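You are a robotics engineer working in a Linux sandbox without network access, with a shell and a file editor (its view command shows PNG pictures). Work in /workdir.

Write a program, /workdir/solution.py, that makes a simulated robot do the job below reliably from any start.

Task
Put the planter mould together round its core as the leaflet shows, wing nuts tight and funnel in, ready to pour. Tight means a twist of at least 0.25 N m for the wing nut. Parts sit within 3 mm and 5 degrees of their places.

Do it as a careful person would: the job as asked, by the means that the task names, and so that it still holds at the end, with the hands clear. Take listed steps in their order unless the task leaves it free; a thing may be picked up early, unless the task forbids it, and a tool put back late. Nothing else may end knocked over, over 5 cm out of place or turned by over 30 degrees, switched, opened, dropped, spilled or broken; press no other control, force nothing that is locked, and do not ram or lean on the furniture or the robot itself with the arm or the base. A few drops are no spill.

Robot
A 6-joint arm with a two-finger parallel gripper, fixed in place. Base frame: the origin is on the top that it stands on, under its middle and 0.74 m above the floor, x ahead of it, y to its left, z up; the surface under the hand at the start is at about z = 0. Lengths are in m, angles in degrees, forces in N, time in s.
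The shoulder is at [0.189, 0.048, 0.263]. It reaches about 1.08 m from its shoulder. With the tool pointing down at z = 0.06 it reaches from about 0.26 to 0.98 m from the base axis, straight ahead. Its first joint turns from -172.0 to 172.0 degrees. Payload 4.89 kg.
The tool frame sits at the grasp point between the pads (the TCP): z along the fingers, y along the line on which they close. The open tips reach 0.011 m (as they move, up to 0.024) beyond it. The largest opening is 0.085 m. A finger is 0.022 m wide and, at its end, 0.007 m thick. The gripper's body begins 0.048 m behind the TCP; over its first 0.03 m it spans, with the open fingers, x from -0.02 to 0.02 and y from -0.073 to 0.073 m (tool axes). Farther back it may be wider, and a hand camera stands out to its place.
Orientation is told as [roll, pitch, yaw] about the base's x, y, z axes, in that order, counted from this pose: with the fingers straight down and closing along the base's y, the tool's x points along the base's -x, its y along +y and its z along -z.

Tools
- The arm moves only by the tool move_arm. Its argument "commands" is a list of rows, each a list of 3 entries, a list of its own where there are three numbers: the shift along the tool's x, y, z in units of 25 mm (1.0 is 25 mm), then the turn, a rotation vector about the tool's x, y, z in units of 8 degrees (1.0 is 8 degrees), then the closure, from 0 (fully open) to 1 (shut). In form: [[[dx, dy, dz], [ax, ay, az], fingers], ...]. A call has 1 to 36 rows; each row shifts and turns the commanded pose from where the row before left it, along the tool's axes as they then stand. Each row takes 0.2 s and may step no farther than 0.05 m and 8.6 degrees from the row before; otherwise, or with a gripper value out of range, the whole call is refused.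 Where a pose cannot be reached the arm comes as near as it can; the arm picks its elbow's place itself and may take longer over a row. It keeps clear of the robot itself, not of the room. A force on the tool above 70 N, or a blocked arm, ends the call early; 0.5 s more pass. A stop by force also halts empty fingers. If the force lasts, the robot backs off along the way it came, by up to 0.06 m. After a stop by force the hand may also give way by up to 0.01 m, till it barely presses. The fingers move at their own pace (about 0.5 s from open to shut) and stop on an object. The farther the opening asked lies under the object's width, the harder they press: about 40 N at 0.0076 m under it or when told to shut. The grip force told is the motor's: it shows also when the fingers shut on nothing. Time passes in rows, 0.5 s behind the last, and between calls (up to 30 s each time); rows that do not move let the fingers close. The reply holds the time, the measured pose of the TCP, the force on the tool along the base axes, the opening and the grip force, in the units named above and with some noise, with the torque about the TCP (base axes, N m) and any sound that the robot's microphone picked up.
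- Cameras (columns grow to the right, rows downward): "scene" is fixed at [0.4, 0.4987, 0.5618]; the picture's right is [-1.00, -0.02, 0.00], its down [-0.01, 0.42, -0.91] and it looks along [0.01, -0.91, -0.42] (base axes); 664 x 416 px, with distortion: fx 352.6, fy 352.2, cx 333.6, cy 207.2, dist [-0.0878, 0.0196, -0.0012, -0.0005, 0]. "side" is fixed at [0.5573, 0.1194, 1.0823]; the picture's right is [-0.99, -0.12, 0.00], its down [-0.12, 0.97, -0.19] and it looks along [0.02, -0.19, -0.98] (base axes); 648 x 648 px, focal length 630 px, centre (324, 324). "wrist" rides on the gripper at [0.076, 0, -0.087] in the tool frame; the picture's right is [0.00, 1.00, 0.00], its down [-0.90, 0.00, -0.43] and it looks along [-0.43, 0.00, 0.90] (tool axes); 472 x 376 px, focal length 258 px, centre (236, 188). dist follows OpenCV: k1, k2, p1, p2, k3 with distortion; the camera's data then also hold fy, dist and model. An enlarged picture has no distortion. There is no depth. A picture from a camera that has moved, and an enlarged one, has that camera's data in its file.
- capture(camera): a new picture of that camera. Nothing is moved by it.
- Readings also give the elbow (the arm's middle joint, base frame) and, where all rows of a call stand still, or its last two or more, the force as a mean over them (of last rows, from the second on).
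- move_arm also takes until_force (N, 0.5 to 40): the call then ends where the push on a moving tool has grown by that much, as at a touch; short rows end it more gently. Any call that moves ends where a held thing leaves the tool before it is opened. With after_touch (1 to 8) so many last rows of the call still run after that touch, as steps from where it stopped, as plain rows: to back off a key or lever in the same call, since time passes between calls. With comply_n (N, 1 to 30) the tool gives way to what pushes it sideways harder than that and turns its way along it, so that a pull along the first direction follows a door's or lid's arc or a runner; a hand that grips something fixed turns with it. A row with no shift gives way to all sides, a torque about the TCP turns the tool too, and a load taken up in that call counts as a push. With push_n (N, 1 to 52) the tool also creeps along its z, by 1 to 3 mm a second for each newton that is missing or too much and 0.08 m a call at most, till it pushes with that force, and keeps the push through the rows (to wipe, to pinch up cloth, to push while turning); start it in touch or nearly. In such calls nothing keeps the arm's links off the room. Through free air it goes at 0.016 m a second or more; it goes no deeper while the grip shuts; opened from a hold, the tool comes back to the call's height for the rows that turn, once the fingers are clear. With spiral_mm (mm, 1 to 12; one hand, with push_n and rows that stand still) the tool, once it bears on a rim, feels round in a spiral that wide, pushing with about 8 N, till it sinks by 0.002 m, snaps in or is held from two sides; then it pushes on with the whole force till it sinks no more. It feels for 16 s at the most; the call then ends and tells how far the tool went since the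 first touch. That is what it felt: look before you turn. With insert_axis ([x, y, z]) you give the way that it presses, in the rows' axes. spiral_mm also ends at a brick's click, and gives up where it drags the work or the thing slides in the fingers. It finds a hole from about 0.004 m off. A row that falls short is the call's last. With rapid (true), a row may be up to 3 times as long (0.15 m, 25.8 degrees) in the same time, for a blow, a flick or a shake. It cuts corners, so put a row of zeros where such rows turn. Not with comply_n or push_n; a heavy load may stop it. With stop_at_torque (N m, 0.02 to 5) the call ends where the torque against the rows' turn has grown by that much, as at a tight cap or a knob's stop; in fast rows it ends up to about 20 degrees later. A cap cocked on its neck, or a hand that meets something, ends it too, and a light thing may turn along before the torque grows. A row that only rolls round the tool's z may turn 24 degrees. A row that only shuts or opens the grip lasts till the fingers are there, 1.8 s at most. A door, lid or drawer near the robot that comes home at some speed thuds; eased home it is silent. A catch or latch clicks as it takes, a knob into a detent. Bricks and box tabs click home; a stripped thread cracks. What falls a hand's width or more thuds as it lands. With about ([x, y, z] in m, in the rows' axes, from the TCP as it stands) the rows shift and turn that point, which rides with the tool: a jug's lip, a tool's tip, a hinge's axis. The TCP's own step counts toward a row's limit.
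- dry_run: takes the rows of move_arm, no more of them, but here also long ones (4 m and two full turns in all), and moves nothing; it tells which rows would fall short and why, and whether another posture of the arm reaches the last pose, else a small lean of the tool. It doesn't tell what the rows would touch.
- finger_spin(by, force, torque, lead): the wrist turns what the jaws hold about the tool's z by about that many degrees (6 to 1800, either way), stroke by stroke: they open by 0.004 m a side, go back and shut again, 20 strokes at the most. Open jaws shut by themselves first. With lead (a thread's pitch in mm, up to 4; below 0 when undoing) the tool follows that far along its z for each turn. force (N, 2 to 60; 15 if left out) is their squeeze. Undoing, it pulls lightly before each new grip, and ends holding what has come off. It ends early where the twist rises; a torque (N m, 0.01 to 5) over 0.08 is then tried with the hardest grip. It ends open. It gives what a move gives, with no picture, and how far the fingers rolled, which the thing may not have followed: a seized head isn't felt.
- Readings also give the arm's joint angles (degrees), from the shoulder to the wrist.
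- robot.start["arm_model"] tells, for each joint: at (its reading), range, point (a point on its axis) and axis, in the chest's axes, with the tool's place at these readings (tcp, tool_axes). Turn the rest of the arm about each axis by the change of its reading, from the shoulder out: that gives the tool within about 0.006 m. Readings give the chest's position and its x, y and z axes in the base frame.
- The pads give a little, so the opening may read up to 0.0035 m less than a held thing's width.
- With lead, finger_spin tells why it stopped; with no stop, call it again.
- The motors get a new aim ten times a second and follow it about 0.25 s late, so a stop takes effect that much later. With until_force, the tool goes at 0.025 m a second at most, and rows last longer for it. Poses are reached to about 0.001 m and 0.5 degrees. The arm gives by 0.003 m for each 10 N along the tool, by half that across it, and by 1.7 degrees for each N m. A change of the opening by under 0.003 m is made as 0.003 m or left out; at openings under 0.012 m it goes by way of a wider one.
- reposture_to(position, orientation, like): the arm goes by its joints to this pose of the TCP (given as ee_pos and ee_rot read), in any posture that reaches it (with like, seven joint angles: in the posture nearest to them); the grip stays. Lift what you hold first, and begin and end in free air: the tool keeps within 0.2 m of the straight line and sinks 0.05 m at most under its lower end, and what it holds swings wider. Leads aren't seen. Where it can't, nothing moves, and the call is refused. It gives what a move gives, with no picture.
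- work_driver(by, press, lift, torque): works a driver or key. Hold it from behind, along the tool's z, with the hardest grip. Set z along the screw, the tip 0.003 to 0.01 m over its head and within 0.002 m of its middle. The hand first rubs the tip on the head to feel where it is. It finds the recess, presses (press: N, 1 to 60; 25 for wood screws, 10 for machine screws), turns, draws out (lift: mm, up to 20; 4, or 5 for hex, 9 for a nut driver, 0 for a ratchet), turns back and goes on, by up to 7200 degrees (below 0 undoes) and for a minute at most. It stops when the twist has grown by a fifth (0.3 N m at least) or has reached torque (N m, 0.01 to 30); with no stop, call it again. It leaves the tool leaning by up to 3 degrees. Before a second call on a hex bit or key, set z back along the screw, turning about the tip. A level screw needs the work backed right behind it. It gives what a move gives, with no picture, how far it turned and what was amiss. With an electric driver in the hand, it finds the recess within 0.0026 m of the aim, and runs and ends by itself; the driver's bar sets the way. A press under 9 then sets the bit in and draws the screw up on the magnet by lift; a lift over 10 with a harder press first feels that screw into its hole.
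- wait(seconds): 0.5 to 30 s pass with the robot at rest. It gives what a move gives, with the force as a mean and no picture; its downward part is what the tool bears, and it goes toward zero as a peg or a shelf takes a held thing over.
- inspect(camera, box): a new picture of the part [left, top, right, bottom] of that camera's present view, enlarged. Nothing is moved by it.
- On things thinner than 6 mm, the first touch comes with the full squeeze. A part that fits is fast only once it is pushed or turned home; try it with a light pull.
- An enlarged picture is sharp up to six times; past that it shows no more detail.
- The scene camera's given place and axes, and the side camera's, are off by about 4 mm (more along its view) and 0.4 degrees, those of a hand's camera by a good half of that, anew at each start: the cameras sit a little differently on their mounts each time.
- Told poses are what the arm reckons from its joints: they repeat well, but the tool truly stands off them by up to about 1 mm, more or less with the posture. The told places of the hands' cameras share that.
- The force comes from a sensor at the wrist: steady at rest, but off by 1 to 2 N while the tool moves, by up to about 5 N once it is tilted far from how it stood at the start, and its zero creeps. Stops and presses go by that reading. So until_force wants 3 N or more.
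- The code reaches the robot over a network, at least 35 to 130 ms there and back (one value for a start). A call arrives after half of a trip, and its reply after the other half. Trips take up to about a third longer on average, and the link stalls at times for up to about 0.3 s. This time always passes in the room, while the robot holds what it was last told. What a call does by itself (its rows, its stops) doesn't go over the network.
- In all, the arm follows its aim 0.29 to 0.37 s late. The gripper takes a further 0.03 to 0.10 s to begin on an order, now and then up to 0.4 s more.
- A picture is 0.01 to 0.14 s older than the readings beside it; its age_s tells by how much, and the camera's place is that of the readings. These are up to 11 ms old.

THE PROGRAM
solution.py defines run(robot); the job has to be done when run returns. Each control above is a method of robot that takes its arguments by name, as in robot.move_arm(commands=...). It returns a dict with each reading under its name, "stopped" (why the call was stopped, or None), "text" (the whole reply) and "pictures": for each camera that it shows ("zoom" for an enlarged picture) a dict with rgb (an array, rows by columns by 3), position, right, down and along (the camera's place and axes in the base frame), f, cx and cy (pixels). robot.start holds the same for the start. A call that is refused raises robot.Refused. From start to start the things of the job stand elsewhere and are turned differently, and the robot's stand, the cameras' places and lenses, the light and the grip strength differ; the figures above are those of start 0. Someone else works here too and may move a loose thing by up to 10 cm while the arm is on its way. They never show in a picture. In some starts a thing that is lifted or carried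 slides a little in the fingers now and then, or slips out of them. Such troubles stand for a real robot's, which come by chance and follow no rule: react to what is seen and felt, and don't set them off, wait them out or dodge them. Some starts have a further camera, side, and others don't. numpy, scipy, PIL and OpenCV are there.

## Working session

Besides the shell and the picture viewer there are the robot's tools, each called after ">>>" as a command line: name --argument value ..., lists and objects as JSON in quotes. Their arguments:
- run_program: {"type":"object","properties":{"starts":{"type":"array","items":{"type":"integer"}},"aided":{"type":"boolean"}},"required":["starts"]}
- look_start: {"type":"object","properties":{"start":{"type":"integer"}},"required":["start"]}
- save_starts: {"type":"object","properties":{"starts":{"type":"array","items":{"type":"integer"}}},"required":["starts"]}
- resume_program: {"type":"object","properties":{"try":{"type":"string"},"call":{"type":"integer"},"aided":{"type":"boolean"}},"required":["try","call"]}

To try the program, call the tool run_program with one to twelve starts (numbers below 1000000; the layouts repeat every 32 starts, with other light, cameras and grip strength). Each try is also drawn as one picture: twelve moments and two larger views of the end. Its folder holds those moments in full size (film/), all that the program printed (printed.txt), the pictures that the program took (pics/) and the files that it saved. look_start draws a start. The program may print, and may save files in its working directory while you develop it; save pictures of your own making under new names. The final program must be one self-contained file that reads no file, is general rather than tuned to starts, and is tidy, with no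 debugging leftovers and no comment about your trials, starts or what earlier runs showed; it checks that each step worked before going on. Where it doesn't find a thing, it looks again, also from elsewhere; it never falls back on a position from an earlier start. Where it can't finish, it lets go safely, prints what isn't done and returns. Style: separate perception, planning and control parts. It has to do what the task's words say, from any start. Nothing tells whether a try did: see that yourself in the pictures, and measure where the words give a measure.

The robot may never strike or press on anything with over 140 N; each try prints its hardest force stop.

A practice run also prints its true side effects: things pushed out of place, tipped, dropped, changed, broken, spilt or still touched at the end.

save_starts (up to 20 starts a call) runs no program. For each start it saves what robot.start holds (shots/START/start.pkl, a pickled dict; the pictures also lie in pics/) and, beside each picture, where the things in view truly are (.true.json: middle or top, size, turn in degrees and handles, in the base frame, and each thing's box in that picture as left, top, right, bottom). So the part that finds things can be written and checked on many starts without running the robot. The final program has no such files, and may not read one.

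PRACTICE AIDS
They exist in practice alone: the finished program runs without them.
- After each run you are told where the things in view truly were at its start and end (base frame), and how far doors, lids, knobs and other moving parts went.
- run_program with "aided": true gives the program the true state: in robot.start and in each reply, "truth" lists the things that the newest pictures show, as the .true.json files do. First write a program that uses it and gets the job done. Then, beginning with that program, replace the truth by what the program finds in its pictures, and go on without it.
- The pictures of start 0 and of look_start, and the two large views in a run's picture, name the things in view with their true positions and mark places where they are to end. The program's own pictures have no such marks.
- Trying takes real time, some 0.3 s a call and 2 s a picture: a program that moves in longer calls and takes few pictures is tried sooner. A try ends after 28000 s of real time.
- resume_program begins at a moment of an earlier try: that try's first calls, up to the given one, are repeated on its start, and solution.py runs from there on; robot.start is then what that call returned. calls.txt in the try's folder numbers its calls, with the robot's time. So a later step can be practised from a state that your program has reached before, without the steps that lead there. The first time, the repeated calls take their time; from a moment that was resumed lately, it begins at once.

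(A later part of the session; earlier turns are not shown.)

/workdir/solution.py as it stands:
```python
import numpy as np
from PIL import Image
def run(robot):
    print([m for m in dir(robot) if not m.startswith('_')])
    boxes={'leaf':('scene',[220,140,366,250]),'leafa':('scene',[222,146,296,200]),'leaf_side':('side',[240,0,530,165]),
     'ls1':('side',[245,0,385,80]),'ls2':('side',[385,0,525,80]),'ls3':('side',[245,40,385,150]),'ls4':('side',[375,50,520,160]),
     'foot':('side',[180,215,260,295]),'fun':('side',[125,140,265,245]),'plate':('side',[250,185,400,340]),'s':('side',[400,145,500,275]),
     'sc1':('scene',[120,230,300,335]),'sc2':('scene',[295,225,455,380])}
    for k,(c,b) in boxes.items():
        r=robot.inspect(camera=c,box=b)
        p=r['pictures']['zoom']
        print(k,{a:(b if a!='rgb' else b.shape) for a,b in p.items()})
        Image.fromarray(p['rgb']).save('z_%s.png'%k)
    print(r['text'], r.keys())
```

View /workdir/m_side0.png

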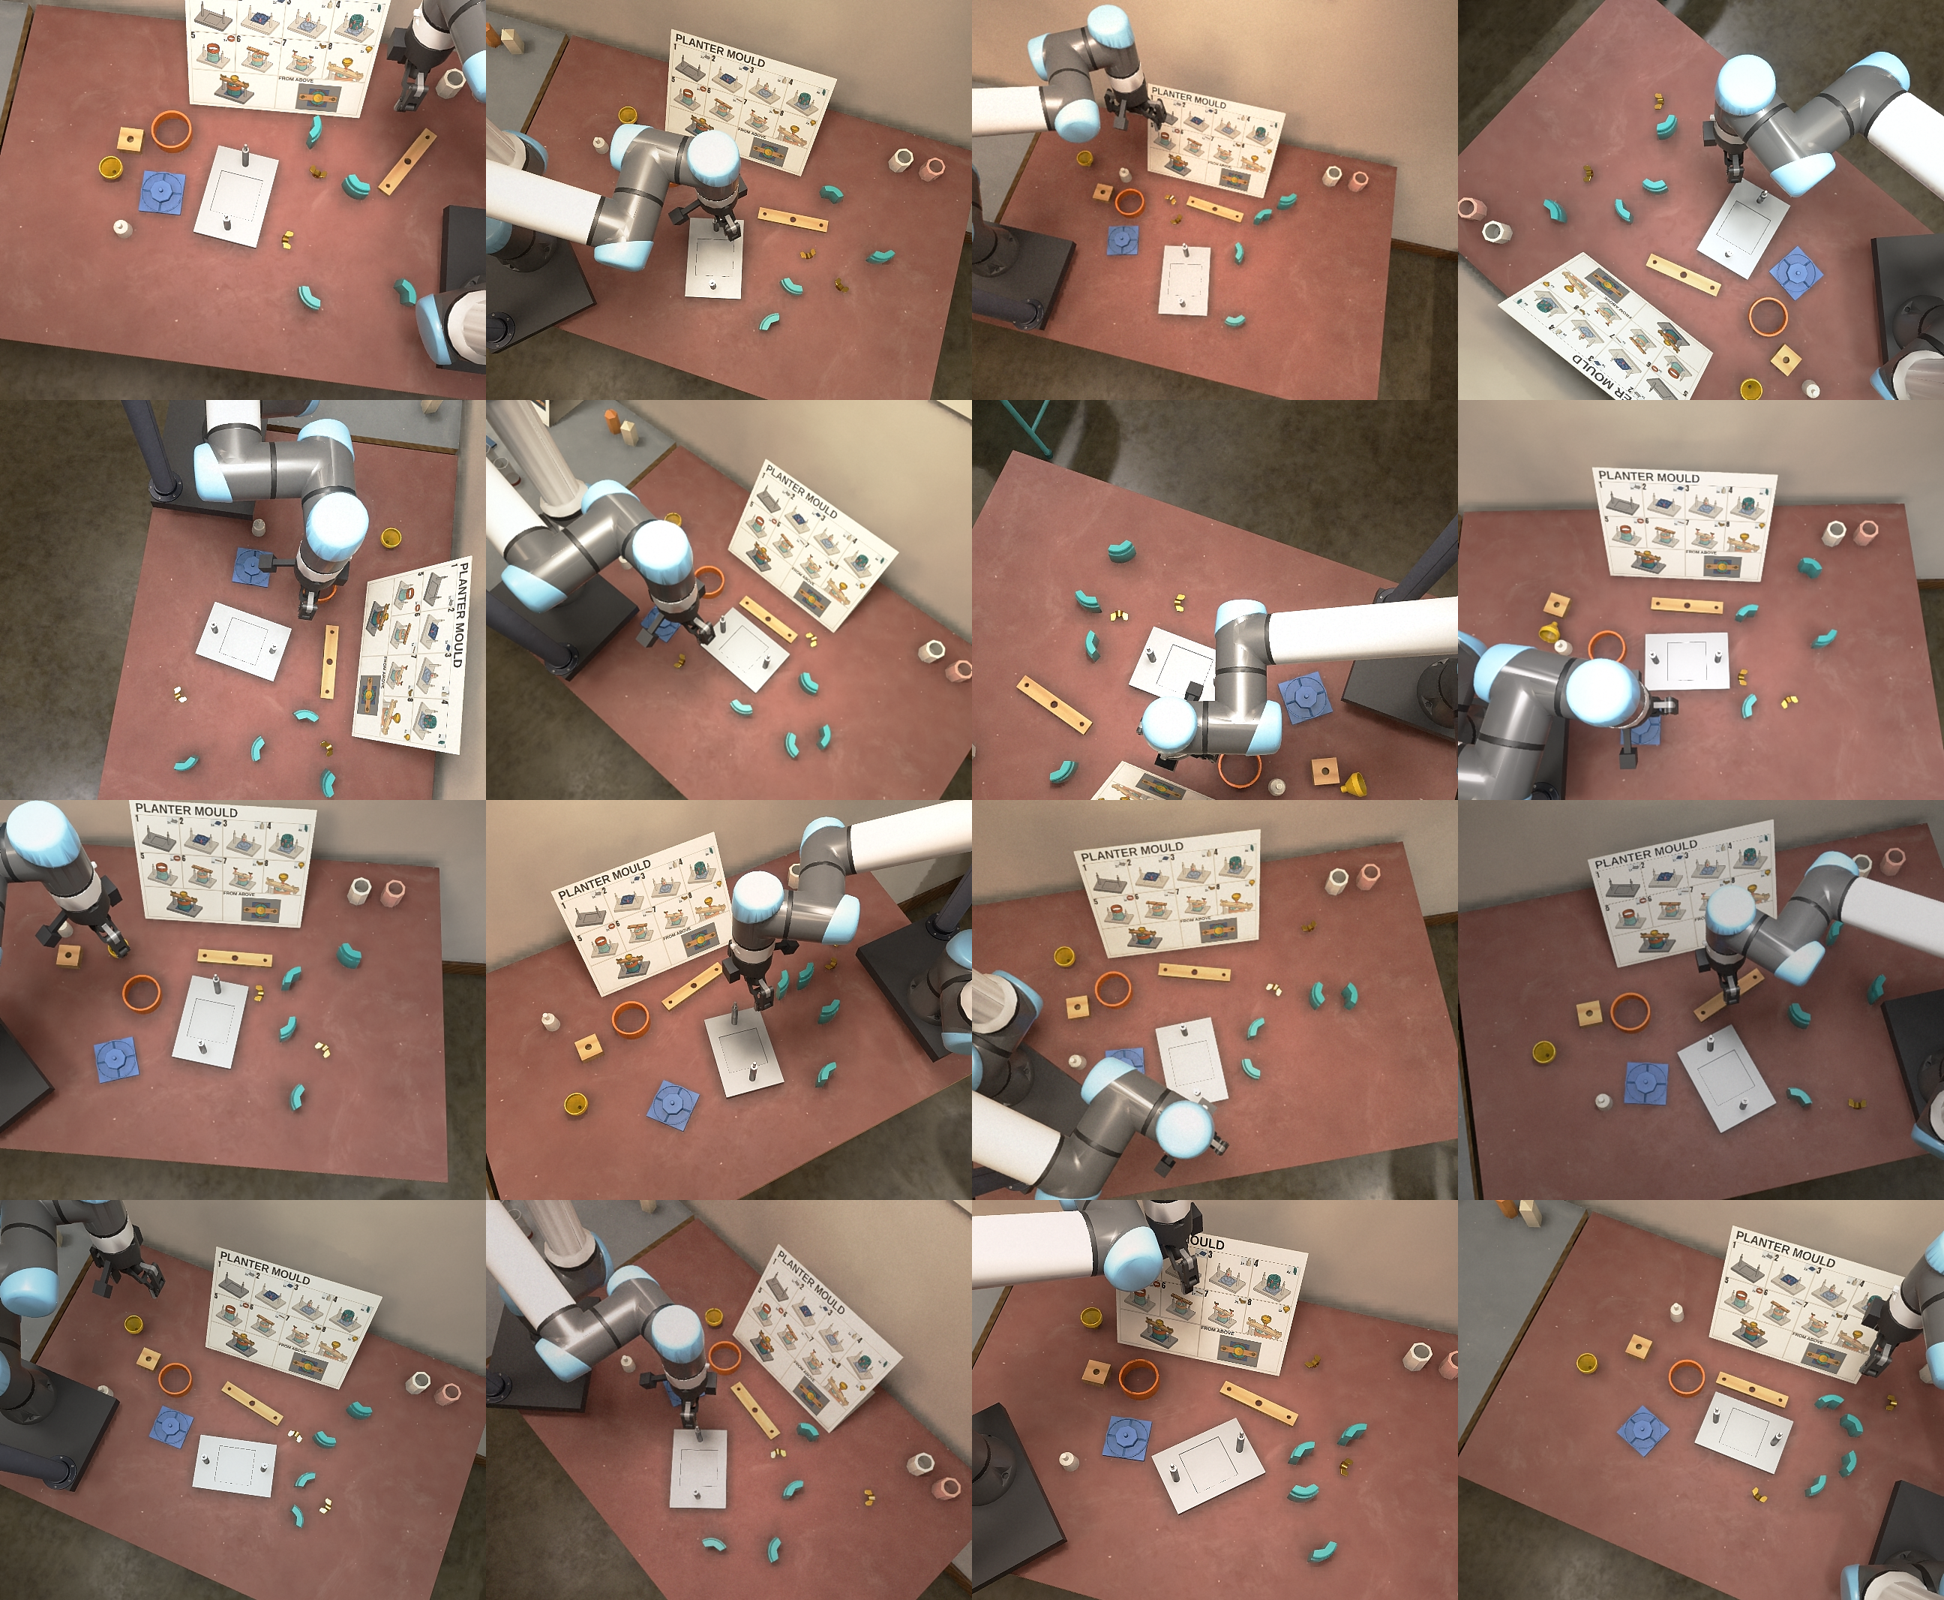

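View /workdir/m_side1.png

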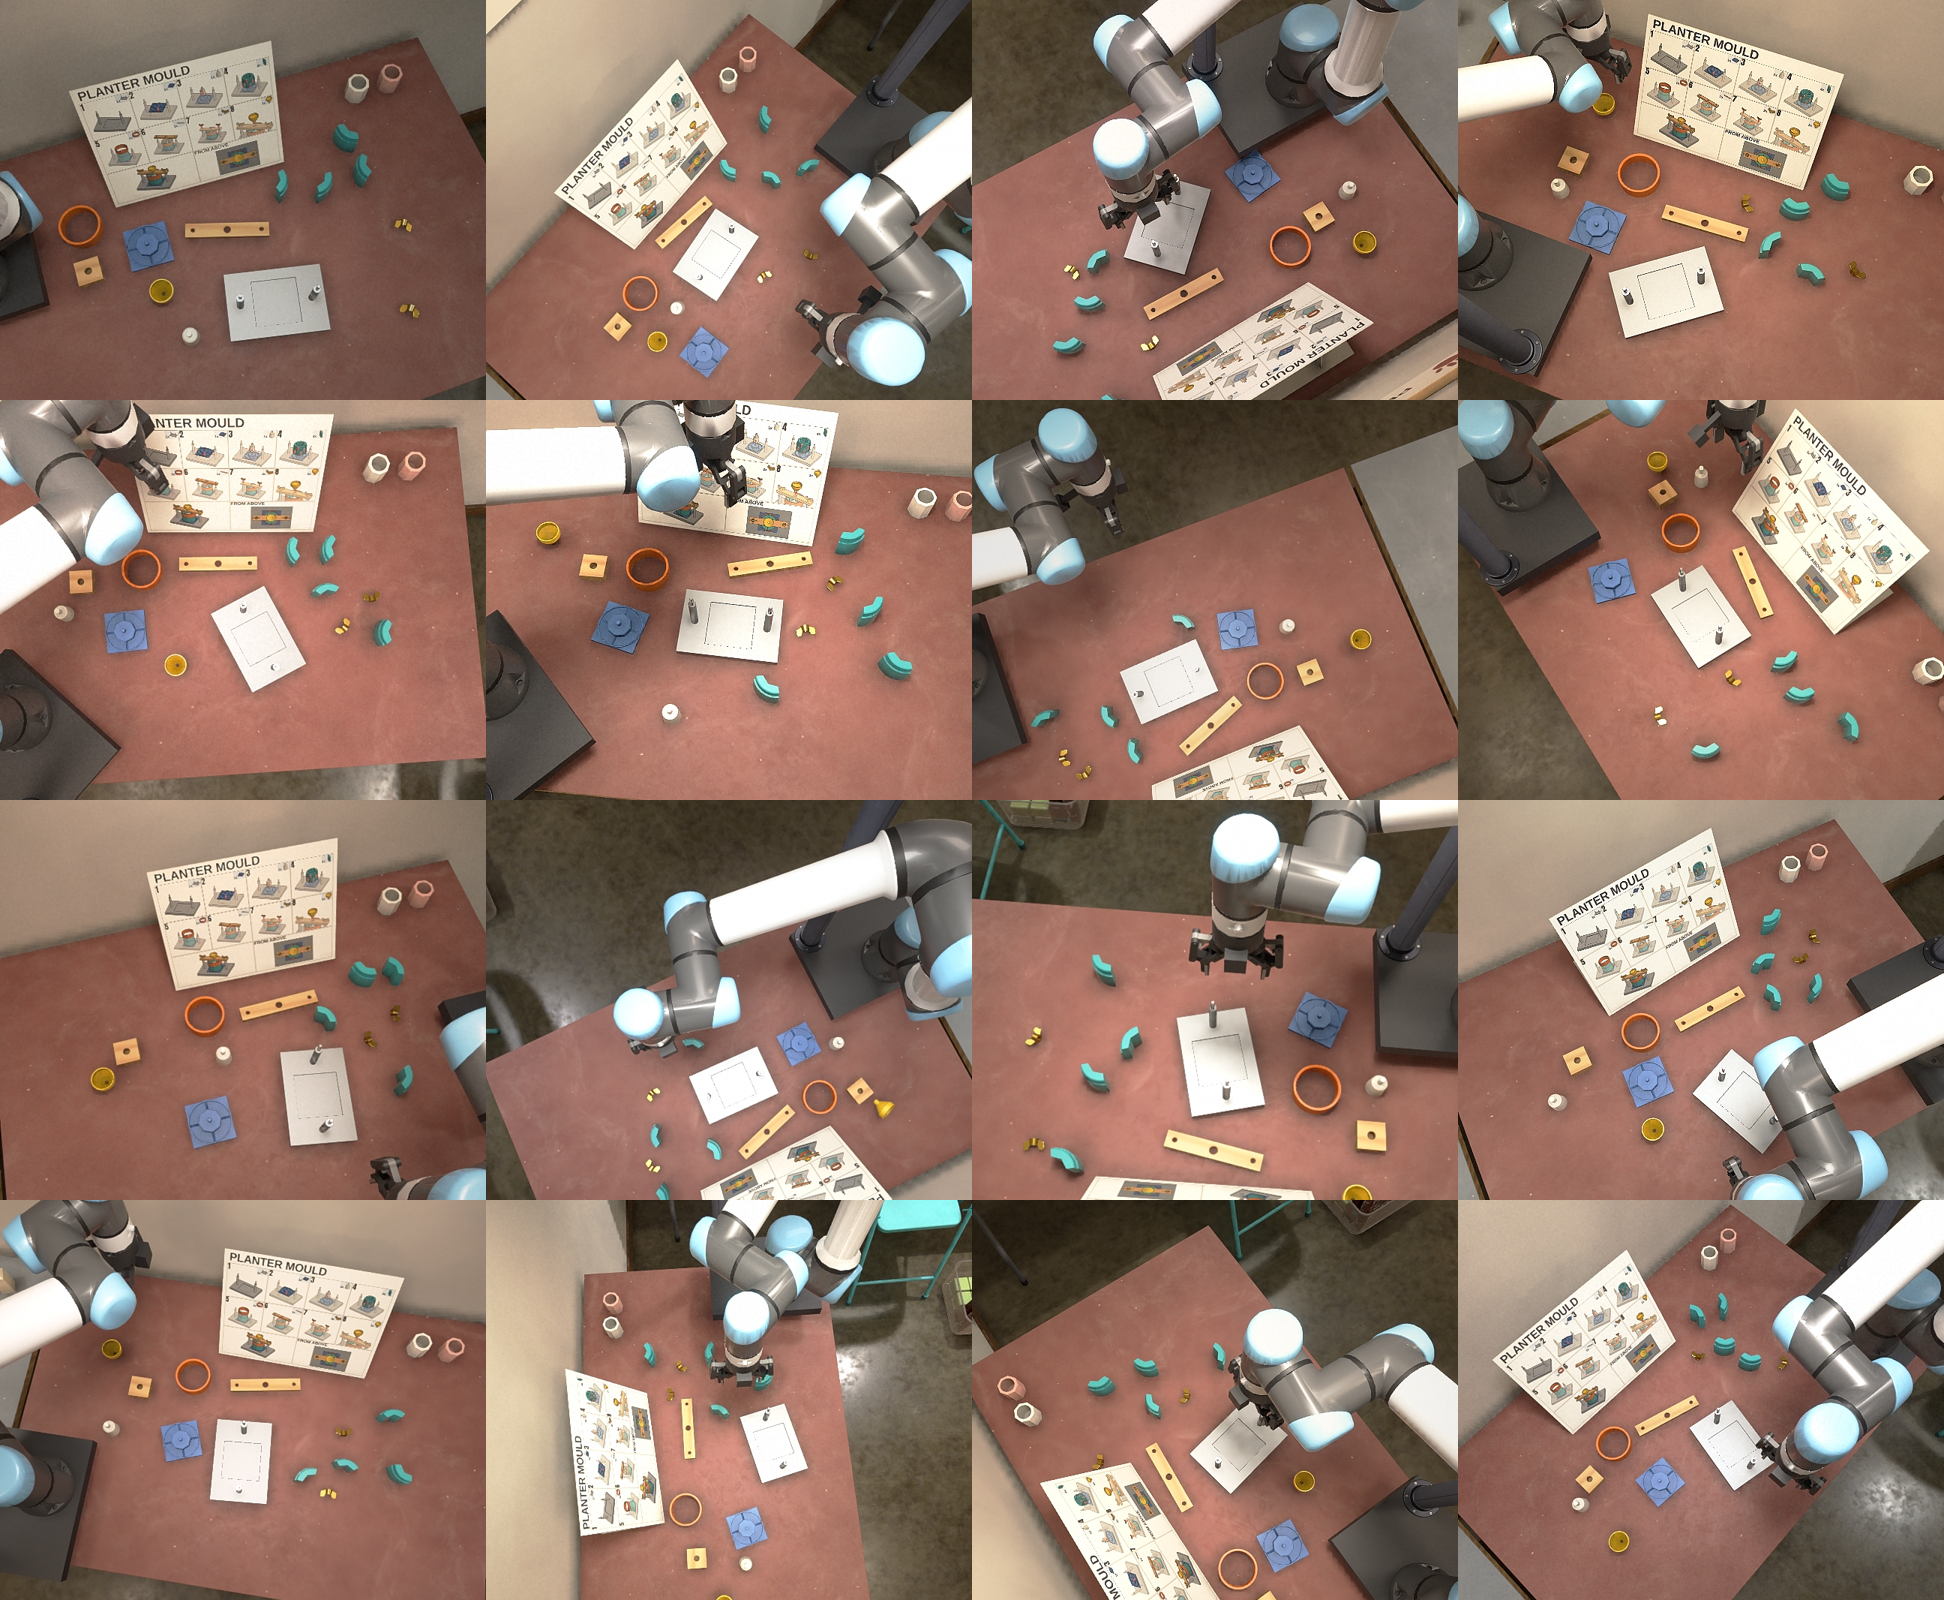

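```bash
cd /workdir; cat > truthlib.py <<'E'
import json,glob,pickle,os
import numpy as np
def things(s):
    th={}
    for f in sorted(glob.glob(f'/workdir/shots/{s}/pics/*.true.json')):
        for t in json.load(open(f))['things']:
            th[(t['name'],tuple(t['centre']))]=t
    return [th[k] for k in sorted(th)]
def start(s): return pickle.load(open(f'/workdir/shots/{s}/start.pkl','rb'))
E
python3 - <<'E'
from truthlib import *
import collections
D=collections.defaultdict(list)
for s in range(32):
    T=things(s)
    for t in T: D[t['name']].append((s,t))
    c=collections.Counter(t['name'] for t in T)
    miss=[n for n,k in [('clamp bar',1),('clamping plate',1),('collar',1),('core',1),('foot piece',1),('side piece',4),('wing nut',2),('sprue funnel',1)] if c[n]!=k]
    pl=[t for t in T if t['name']=='clamping plate'][0]
    lf=[t for t in T if t['name']=='leaflet']
    print(s,'miss',miss,'plate r %.2f'%np.hypot(*pl['centre'][:2]),pl['centre'][:2],pl['yaw'],'nuts',[(round(np.hypot(*t['centre'][:2]),2),t['tilt'],t['foot_top_z']) for t in T if t['name']=='wing nut'],'fun',[(round(np.hypot(*t['centre'][:2]),2),t['tilt'],t['centre'][2]) for t in T if t['name']=='sprue funnel'],[(t['centre'][:2],t['yaw']) for t in lf])
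for n,L in D.items():
    r=[np.hypot(*t['centre'][:2]) for s,t in L]
    print(n,len(L),set((tuple(t['size']),t['tilt'],t['centre'][2]) for s,t in L),'r %.2f %.2f'%(min(r),max(r)), sorted(np.round(r,2))[:4], sorted(np.round(r,2))[-4:])
E
```

```text
0 miss [] plate r 0.65 [0.614, -0.204] 82.0 nuts [(np.float64(0.52), 97, [-0.003, 0.019]), (np.float64(0.5), 97, [-0.003, 0.019])] fun [(np.float64(0.94), 0, 0.024)] [([0.554, -0.532], -178.0)]
1 miss [] plate r 0.53 [0.476, -0.236] -120.0 nuts [(np.float64(0.79), 97, [-0.003, 0.019]), (np.float64(0.88), 97, [-0.003, 0.019])] fun [(np.float64(0.5), 0, 0.024)] [([0.728, 0.085], -46.0)]
2 miss [] plate r 0.58 [0.131, -0.567] -169.0 nuts [(np.float64(0.58), 97, [-0.003, 0.019]), (np.float64(0.59), 97, [-0.003, 0.019])] fun [(np.float64(0.48), 0, 0.024)] [([0.575, -0.547], -91.0)]
3 miss [] plate r 0.53 [0.452, -0.27] 56.0 nuts [(np.float64(0.9), 97, [-0.003, 0.019]), (np.float64(0.95), 97, [-0.003, 0.019])] fun [(np.float64(0.48), 0, 0.024)] []
4 miss [] plate r 0.56 [0.173, -0.533] -12.0 nuts [(np.float64(0.7), 97, [-0.003, 0.019]), (np.float64(0.89), 96, [-0.008, 0.023])] fun [(np.float64(0.56), 0, 0.024)] [([0.583, -0.527], -90.0)]
5 miss [] plate r 0.57 [0.265, -0.504] -92.0 nuts [(np.float64(0.41), 97, [-0.003, 0.019]), (np.float64(0.76), 97, [-0.003, 0.019])] fun [(np.float64(0.45), 0, 0.024)] []
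6 miss [] plate r 0.60 [0.203, -0.567] -91.0 nuts [(np.float64(0.64), 97, [-0.003, 0.019]), (np.float64(0.78), 97, [-0.003, 0.019])] fun [(np.float64(0.34), 62, 0.017)] [([0.543, -0.419], -91.0)]
7 miss [] plate r 0.56 [0.245, -0.5] -90.0 nuts [(np.float64(0.77), 96, [-0.008, 0.023]), (np.float64(0.68), 97, [-0.003, 0.019])] fun [(np.float64(0.37), 63, 0.017)] []
8 miss [] plate r 0.62 [0.54, -0.313] 37.0 nuts [(np.float64(0.76), 97, [-0.003, 0.019]), (np.float64(0.9), 97, [-0.003, 0.019])] fun [(np.float64(0.48), 0, 0.024)] []
9 miss [] plate r 0.55 [0.536, -0.125] -101.0 nuts [(np.float64(0.33), 97, [-0.003, 0.019]), (np.float64(0.31), 97, [-0.003, 0.019])] fun [(np.float64(0.98), 0, 0.024)] [([0.593, -0.536], 180.0)]
10 miss [] plate r 0.49 [0.356, -0.338] -132.0 nuts [(np.float64(0.76), 97, [-0.003, 0.019]), (np.float64(0.94), 97, [-0.003, 0.019])] fun [(np.float64(0.4), 0, 0.024)] []
11 miss [] plate r 0.56 [0.543, -0.133] 106.0 nuts [(np.float64(0.25), 97, [-0.003, 0.019]), (np.float64(0.49), 97, [-0.003, 0.019])] fun [(np.float64(0.99), 0, 0.024)] [([0.54, -0.572], -178.0)]
12 miss [] plate r 0.59 [0.119, -0.576] 105.0 nuts [(np.float64(0.86), 97, [-0.003, 0.019]), (np.float64(0.75), 97, [-0.003, 0.019])] fun [(np.float64(0.41), 0, 0.024)] [([0.529, -0.551], -86.0)]
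13 miss [] plate r 0.58 [0.471, -0.34] -88.0 nuts [(np.float64(0.74), 97, [-0.003, 0.019]), (np.float64(1.02), 97, [-0.003, 0.019])] fun [(np.float64(0.5), 0, 0.024)] [([0.755, 0.004], -46.0)]
14 miss [] plate r 0.53 [0.491, -0.205] -4.0 nuts [(np.float64(0.85), 97, [-0.003, 0.019]), (np.float64(0.86), 97, [-0.003, 0.019])] fun [(np.float64(0.5), 0, 0.024)] [([0.673, 0.123], -43.0)]
15 miss [] plate r 0.57 [0.534, -0.201] -179.0 nuts [(np.float64(0.48), 97, [-0.003, 0.019]), (np.float64(0.44), 97, [-0.003, 0.019])] fun [(np.float64(1.01), 0, 0.024)] [([0.521, -0.528], -176.0)]
16 miss [] plate r 0.66 [0.29, 0.592] -102.0 nuts [(np.float64(0.96), 96, [-0.007, 0.024]), (np.float64(0.96), 97, [-0.002, 0.019])] fun [(np.float64(0.41), 0, 0.024)] []
17 miss [] plate r 0.60 [0.554, -0.235] -173.0 nuts [(np.float64(0.38), 97, [-0.003, 0.019]), (np.float64(0.52), 97, [-0.003, 0.019])] fun [(np.float64(0.86), 0, 0.024)] []
18 miss [] plate r 0.47 [0.191, -0.434] 133.0 nuts [(np.float64(0.71), 96, [-0.008, 0.023]), (np.float64(0.74), 97, [-0.003, 0.019])] fun [(np.float64(0.48), 0, 0.024)] [([0.578, -0.428], -90.0)]
19 miss [] plate r 0.41 [0.151, -0.382] -52.0 nuts [(np.float64(0.83), 97, [-0.003, 0.019]), (np.float64(0.63), 97, [-0.003, 0.019])] fun [(np.float64(0.52), 0, 0.024)] [([0.581, -0.371], -89.0)]
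20 miss [] plate r 0.62 [0.555, -0.286] 69.0 nuts [(np.float64(0.84), 97, [-0.003, 0.019]), (np.float64(0.93), 97, [-0.003, 0.019])] fun [(np.float64(0.41), 0, 0.024)] [([0.787, 0.01], -48.0)]
21 miss [] plate r 0.55 [0.521, -0.176] -47.0 nuts [(np.float64(0.7), 97, [-0.003, 0.019]), (np.float64(0.81), 97, [-0.003, 0.019])] fun [(np.float64(0.43), 0, 0.024)] [([0.736, 0.084], -49.0)]
22 miss [] plate r 0.56 [0.528, -0.198] 3.0 nuts [(np.float64(0.35), 97, [-0.003, 0.019]), (np.float64(0.42), 97, [-0.003, 0.019])] fun [(np.float64(1.07), 0, 0.024)] []
23 miss [] plate r 0.56 [0.246, -0.502] -92.0 nuts [(np.float64(0.65), 97, [-0.003, 0.019]), (np.float64(0.71), 97, [-0.003, 0.019])] fun [(np.float64(0.4), 0, 0.024)] [([0.581, -0.514], -90.0)]
24 miss [] plate r 0.49 [0.478, -0.095] -100.0 nuts [(np.float64(0.33), 97, [-0.003, 0.019]), (np.float64(0.37), 97, [-0.003, 0.019])] fun [(np.float64(0.98), 0, 0.024)] []
25 miss [] plate r 0.58 [0.193, -0.545] -92.0 nuts [(np.float64(0.78), 97, [-0.003, 0.019]), (np.float64(0.91), 97, [-0.003, 0.019])] fun [(np.float64(0.47), 63, 0.017)] []
26 miss [] plate r 0.56 [0.178, -0.528] 15.0 nuts [(np.float64(0.94), 97, [-0.003, 0.019]), (np.float64(0.96), 97, [-0.003, 0.019])] fun [(np.float64(0.5), 0, 0.024)] []
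27 miss [] plate r 0.51 [0.508, -0.08] 112.0 nuts [(np.float64(0.41), 97, [-0.003, 0.019]), (np.float64(0.4), 97, [-0.003, 0.019])] fun [(np.float64(0.75), 0, 0.024)] []
28 miss [] plate r 0.55 [0.526, 0.149] 94.0 nuts [(np.float64(0.78), 97, [-0.003, 0.019]), (np.float64(0.84), 97, [-0.003, 0.019])] fun [(np.float64(0.42), 0, 0.024)] []
29 miss [] plate r 0.56 [0.554, -0.052] -166.0 nuts [(np.float64(0.43), 97, [-0.003, 0.019]), (np.float64(0.52), 97, [-0.003, 0.019])] fun [(np.float64(1.04), 0, 0.024)] [([0.578, -0.521], -174.0)]
30 miss [] plate r 0.57 [0.182, -0.535] 11.0 nuts [(np.float64(0.77), 97, [-0.003, 0.019]), (np.float64(0.88), 96, [-0.008, 0.023])] fun [(np.float64(0.38), 0, 0.024)] [([0.543, -0.451], -90.0)]
31 miss [] plate r 0.55 [0.54, -0.085] 77.0 nuts [(np.float64(0.28), 97, [-0.003, 0.019]), (np.float64(0.53), 96, [-0.008, 0.023])] fun [(np.float64(0.95), 0, 0.024)] []
clamp bar 32 {((0.196, 0.034, 0.014), 0, 0.007)} r 0.41 0.90 [np.float64(0.41), np.float64(0.52), np.float64(0.55), np.float64(0.58)] [np.float64(0.72), np.float64(0.73), np.float64(0.76), np.float64(0.9)]
clamping plate 32 {((0.22, 0.15, 0.133), 0, 0.067), ((0.22, 0.15, 0.133), 0, 0.066)} r 0.41 0.66 [np.float64(0.41), np.float64(0.47), np.float64(0.49), np.float64(0.49)] [np.float64(0.62), np.float64(0.62), np.float64(0.65), np.float64(0.66)]
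collar 32 {((0.096, 0.096, 0.034), 0, 0.017)} r 0.23 0.86 [np.float64(0.23), np.float64(0.39), np.float64(0.4), np.float64(0.4)] [np.float64(0.83), np.float64(0.84), np.float64(0.84), np.float64(0.86)]
core 32 {((0.038, 0.038, 0.06), 0, 0.03)} r 0.21 1.04 [np.float64(0.21), np.float64(0.22), np.float64(0.22), np.float64(0.24)] [np.float64(0.94), np.float64(0.96), np.float64(0.99), np.float64(1.04)]
foot piece 32 {((0.1, 0.1, 0.033), 0, 0.017)} r 0.27 0.82 [np.float64(0.27), np.float64(0.3), np.float64(0.31), np.float64(0.32)] [np.float64(0.79), np.float64(0.79), np.float64(0.81), np.float64(0.82)]
leaflet 18 {((0.42, 0.193, 0.265), 0, 0.133)} r 0.68 0.80 [np.float64(0.68), np.float64(0.69), np.float64(0.69), np.float64(0.71)] [np.float64(0.79), np.float64(0.79), np.float64(0.79), np.float64(0.8)]
plaster planter 1 {((0.054, 0.054, 0.052), 0, 0.026)} r 0.57 0.57 [np.float64(0.57)] [np.float64(0.57)]
side piece 128 {((0.046, 0.046, 0.066), 0, 0.033)} r 0.21 1.01 [np.float64(0.21), np.float64(0.26), np.float64(0.27), np.float64(0.29)] [np.float64(0.98), np.float64(0.98), np.float64(0.98), np.float64(1.01)]
sprue funnel 32 {((0.052, 0.052, 0.048), 62, 0.017), ((0.052, 0.052, 0.048), 0, 0.024), ((0.052, 0.052, 0.048), 63, 0.017)} r 0.34 1.07 [np.float64(0.34), np.float64(0.37), np.float64(0.38), np.float64(0.4)] [np.float64(0.99), np.float64(1.01), np.float64(1.04), np.float64(1.07)]
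wing nut 64 {((0.042, 0.019, 0.023), 97, 0.008), ((0.042, 0.019, 0.023), 96, 0.008)} r 0.25 1.02 [np.float64(0.25), np.float64(0.28), np.float64(0.31), np.float64(0.33)] [np.float64(0.96), np.float64(0.96), np.float64(0.96), np.float64(1.02)]
funnel rest 13 {((0.056, 0.056, 0.024), 0, 0.012)} r 0.36 0.91 [np.float64(0.36), np.float64(0.37), np.float64(0.38), np.float64(0.38)] [np.float64(0.4), np.float64(0.42), np.float64(0.42), np.float64(0.91)]
```

>>> look_start --start 7

```text
time_s: 0.0
ee_pos: [0.0981, -0.421, 0.3157]
ee_rot: [-0.1, 0.0, -0.1]
ft_force: [0.0, 0.0, 0.0]
torque: [0.0, 0.0, 0.0]
width: 0.0852
grip_force: 0.1
joint angles: [-103.3, -9.7, 0.0, 118.2, 108.6, 89.9, -103.2]
elbow: [0.083, 0.0679, 0.682]
chest position: [-0.0001, 0.0001, 0.2631]
chest axes: [[1.0, 0.0, 0.0], [0.0, 1.0, 0.0], [0.0, 0.0, 1.0]]
pictures: runs/004_start7/pics/000_scene.png, runs/004_start7/pics/000_wrist.png, runs/004_start7/pics/000_side.png
```

View /workdir/runs/004_start7/pics/000_scene.png

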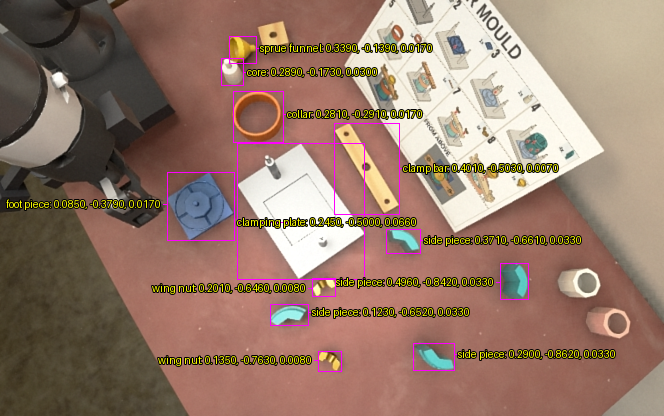

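View /workdir/runs/003_start0/film.png

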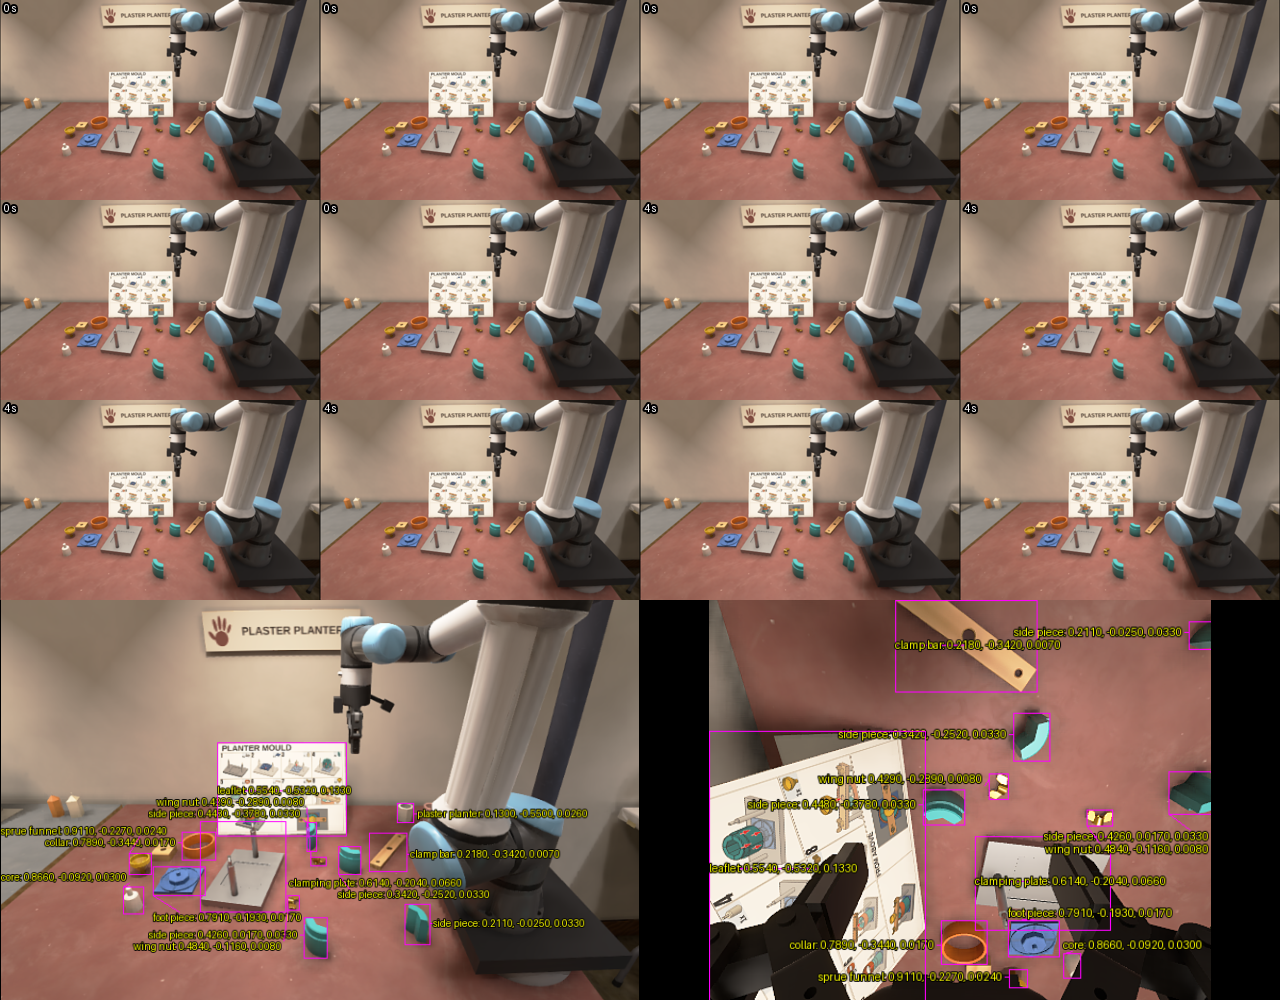

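```bash
cd /workdir; python3 - <<'E'
from PIL import Image
import os
for j in range(2):
    M=Image.new('RGB',(4*498,4*312))
    for i in range(16):
        s=j*16+i
        im=Image.open(f'/workdir/shots/{s}/pics/000_scene.png').resize((498,312))
        M.paste(im,((i%4)*498,(i//4)*312))
    M.save(f'/workdir/m_scene{j}.png')
E
```

```text
(no output)
```

View /workdir/m_scene0.png

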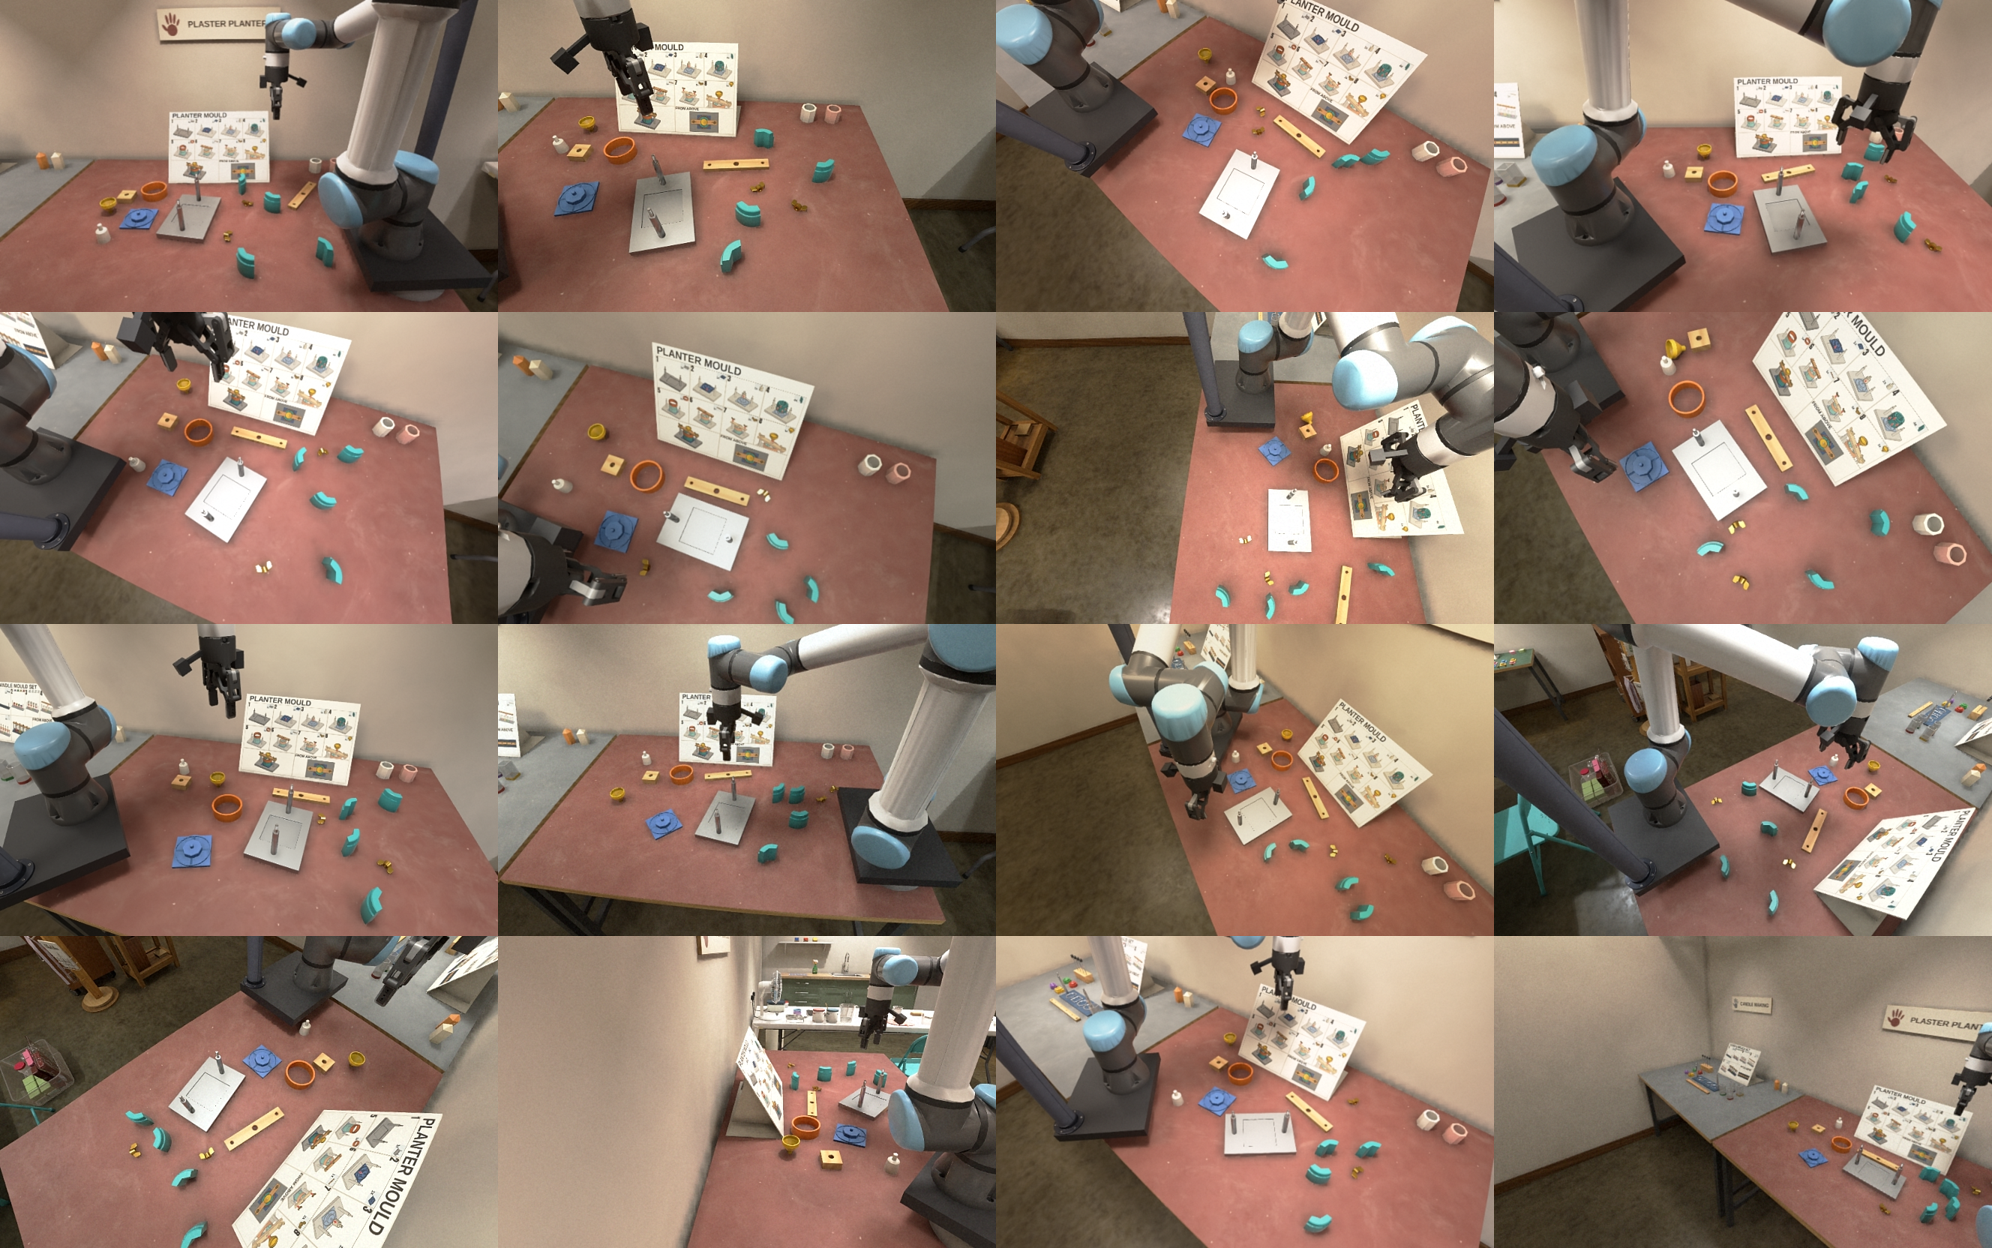

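```bash
cd /workdir; mkdir -p dev; cat > dev/probe_base.py <<'E'
import numpy as np, time, pickle
from scipy.spatial.transform import Rotation as Rot
from PIL import Image
R0=np.diag([-1.,1,-1])
def rot_of(rpy): return Rot.from_euler('xyz',rpy,degrees=True).as_matrix()@R0
def rpy_of(R): return Rot.from_matrix(R@R0.T).as_euler('xyz',degrees=True)
def Rz(a): return Rot.from_euler('z',a,degrees=True).as_matrix()
def Ry(a): return Rot.from_euler('y',a,degrees=True).as_matrix()
def Rx(a): return Rot.from_euler('x',a,degrees=True).as_matrix()
class Arm:
    def __init__(s,robot):
        s.r=robot; s.last=robot.start; s.g=0.; s.take(robot.start)
    def take(s,r):
        if 'ee_pos' in r:
            s.last=r; s.p=np.array(r['ee_pos']); s.R=rot_of(r['ee_rot'])
        return r
    def rows(s,p,R,step=0.045,ang=8.,p0=None,Rs=None):
        p0=s.p if p0 is None else p0; Rs=s.R if Rs is None else Rs
        w=Rot.from_matrix(Rs.T@R).as_rotvec()
        n=int(max(1,np.ceil(np.linalg.norm(p-p0)/step),np.ceil(np.degrees(np.linalg.norm(w))/ang)))
        out=[]
        for i in range(n):
            Ri=Rs@Rot.from_rotvec(w*i/n).as_matrix()
            out.append([list(map(float,Ri.T@(p-p0)/n/0.025)),list(map(float,np.degrees(w)/n/8)),float(s.g)])
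        return out
    def go(s,p,R=None,step=0.045,ang=8.,**k):
        R=s.R if R is None else R; p=np.array(p,float)
        rows=s.rows(p,R,step,ang)
        t=time.time()
        while rows:
            r=s.take(s.r.move_arm(commands=rows[:36],**k)); rows=rows[36:]
            if r['stopped']: break
        print('go',np.round(p,4),'err',np.round((s.p-p)*1000,1),np.round(np.degrees(Rot.from_matrix(R@s.R.T).as_rotvec()),2),'F',r['ft_force'],r['stopped'],'t',r['time_s'],'real %.1f'%(time.time()-t),list(r.get('pictures',{})))
        return r
    def grip(s,g,n=1):
        s.g=g
        r=s.take(s.r.move_arm(commands=[[[0,0,0],[0,0,0],float(g)]]*n))
        print('grip',g,r['width'],r['grip_force'],r['ft_force'])
        return r
def proj(pic,P):
    d=np.asarray(P)-pic['position']
    z=d@pic['along']
    return np.stack([pic['cx']+pic['f']*(d@pic['right'])/z,pic['cy']+pic['f']*(d@pic['down'])/z],-1)
CAM=np.array([0.076,0,-0.087]); ALONG=np.array([-0.43,0,0.903]); ALONG/=np.linalg.norm(ALONG)
def wristcam(p,R):
    return dict(position=p+R@CAM,right=R[:,1],along=R@ALONG,down=R@np.array([-ALONG[2],0,ALONG[0]]),f=258,cx=236,cy=188)
E
cat dev/probe_base.py > solution.py; cat >> solution.py <<'E'
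def run(robot):
    a=Arm(robot)
    r=a.go([0.5,-0.1,0.3],R0); print(r['text']); print(r.keys())
    r=a.go([0.5,-0.1,0.3],R0)
    r=a.go([0.5,-0.1,0.3],R0)
    r=a.go([0.5,-0.1,0.301],R0)
    r=a.go([0.5,-0.05,0.25],Rz(40)@R0@Ry(30))
    r=a.go([0.5,-0.05,0.25],Rz(40)@R0@Ry(30))
    t=time.time();r=robot.capture(camera='wrist'); print(r['text'],r.keys(),time.time()-t)
    t=time.time();r=a.take(robot.reposture_to(position=[0.45,0.05,0.25],orientation=[0,0,90])); print(r['text'],r.keys(),time.time()-t)
    for k,b in enumerate([[200,150,400,330]]):
        r=robot.inspect(camera='scene',box=b); Image.fromarray(r['pictures']['zoom']['rgb']).save('h%d.png'%k)
    r=robot.dry_run(commands=[[[0,0,4],[0,0,0],0],[[0,30,0],[0,0,0],0],[[0,0,0],[0,0,20],0]]); print(r)
    for g in [0.2,0.4,0.6,0.8,0.9,1.0,0.95,0.5,0.52,0.55,0]:
        a.grip(g)
    t=time.time();r=a.take(robot.wait(seconds=0.5)); print(r['text'],r.keys(),time.time()-t)
    t=time.time();r=a.take(robot.finger_spin(by=360,force=10,lead=1.25,torque=0.3)); print(r['text'],r.keys(),time.time()-t)
    r=a.go([0.45,0.05,0.25],R0)
    for k,b in enumerate([[200,150,400,330]]):
        r=robot.inspect(camera='scene',box=b); Image.fromarray(r['pictures']['zoom']['rgb']).save('i%d.png'%k)
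E
```

```text
(no output)
```

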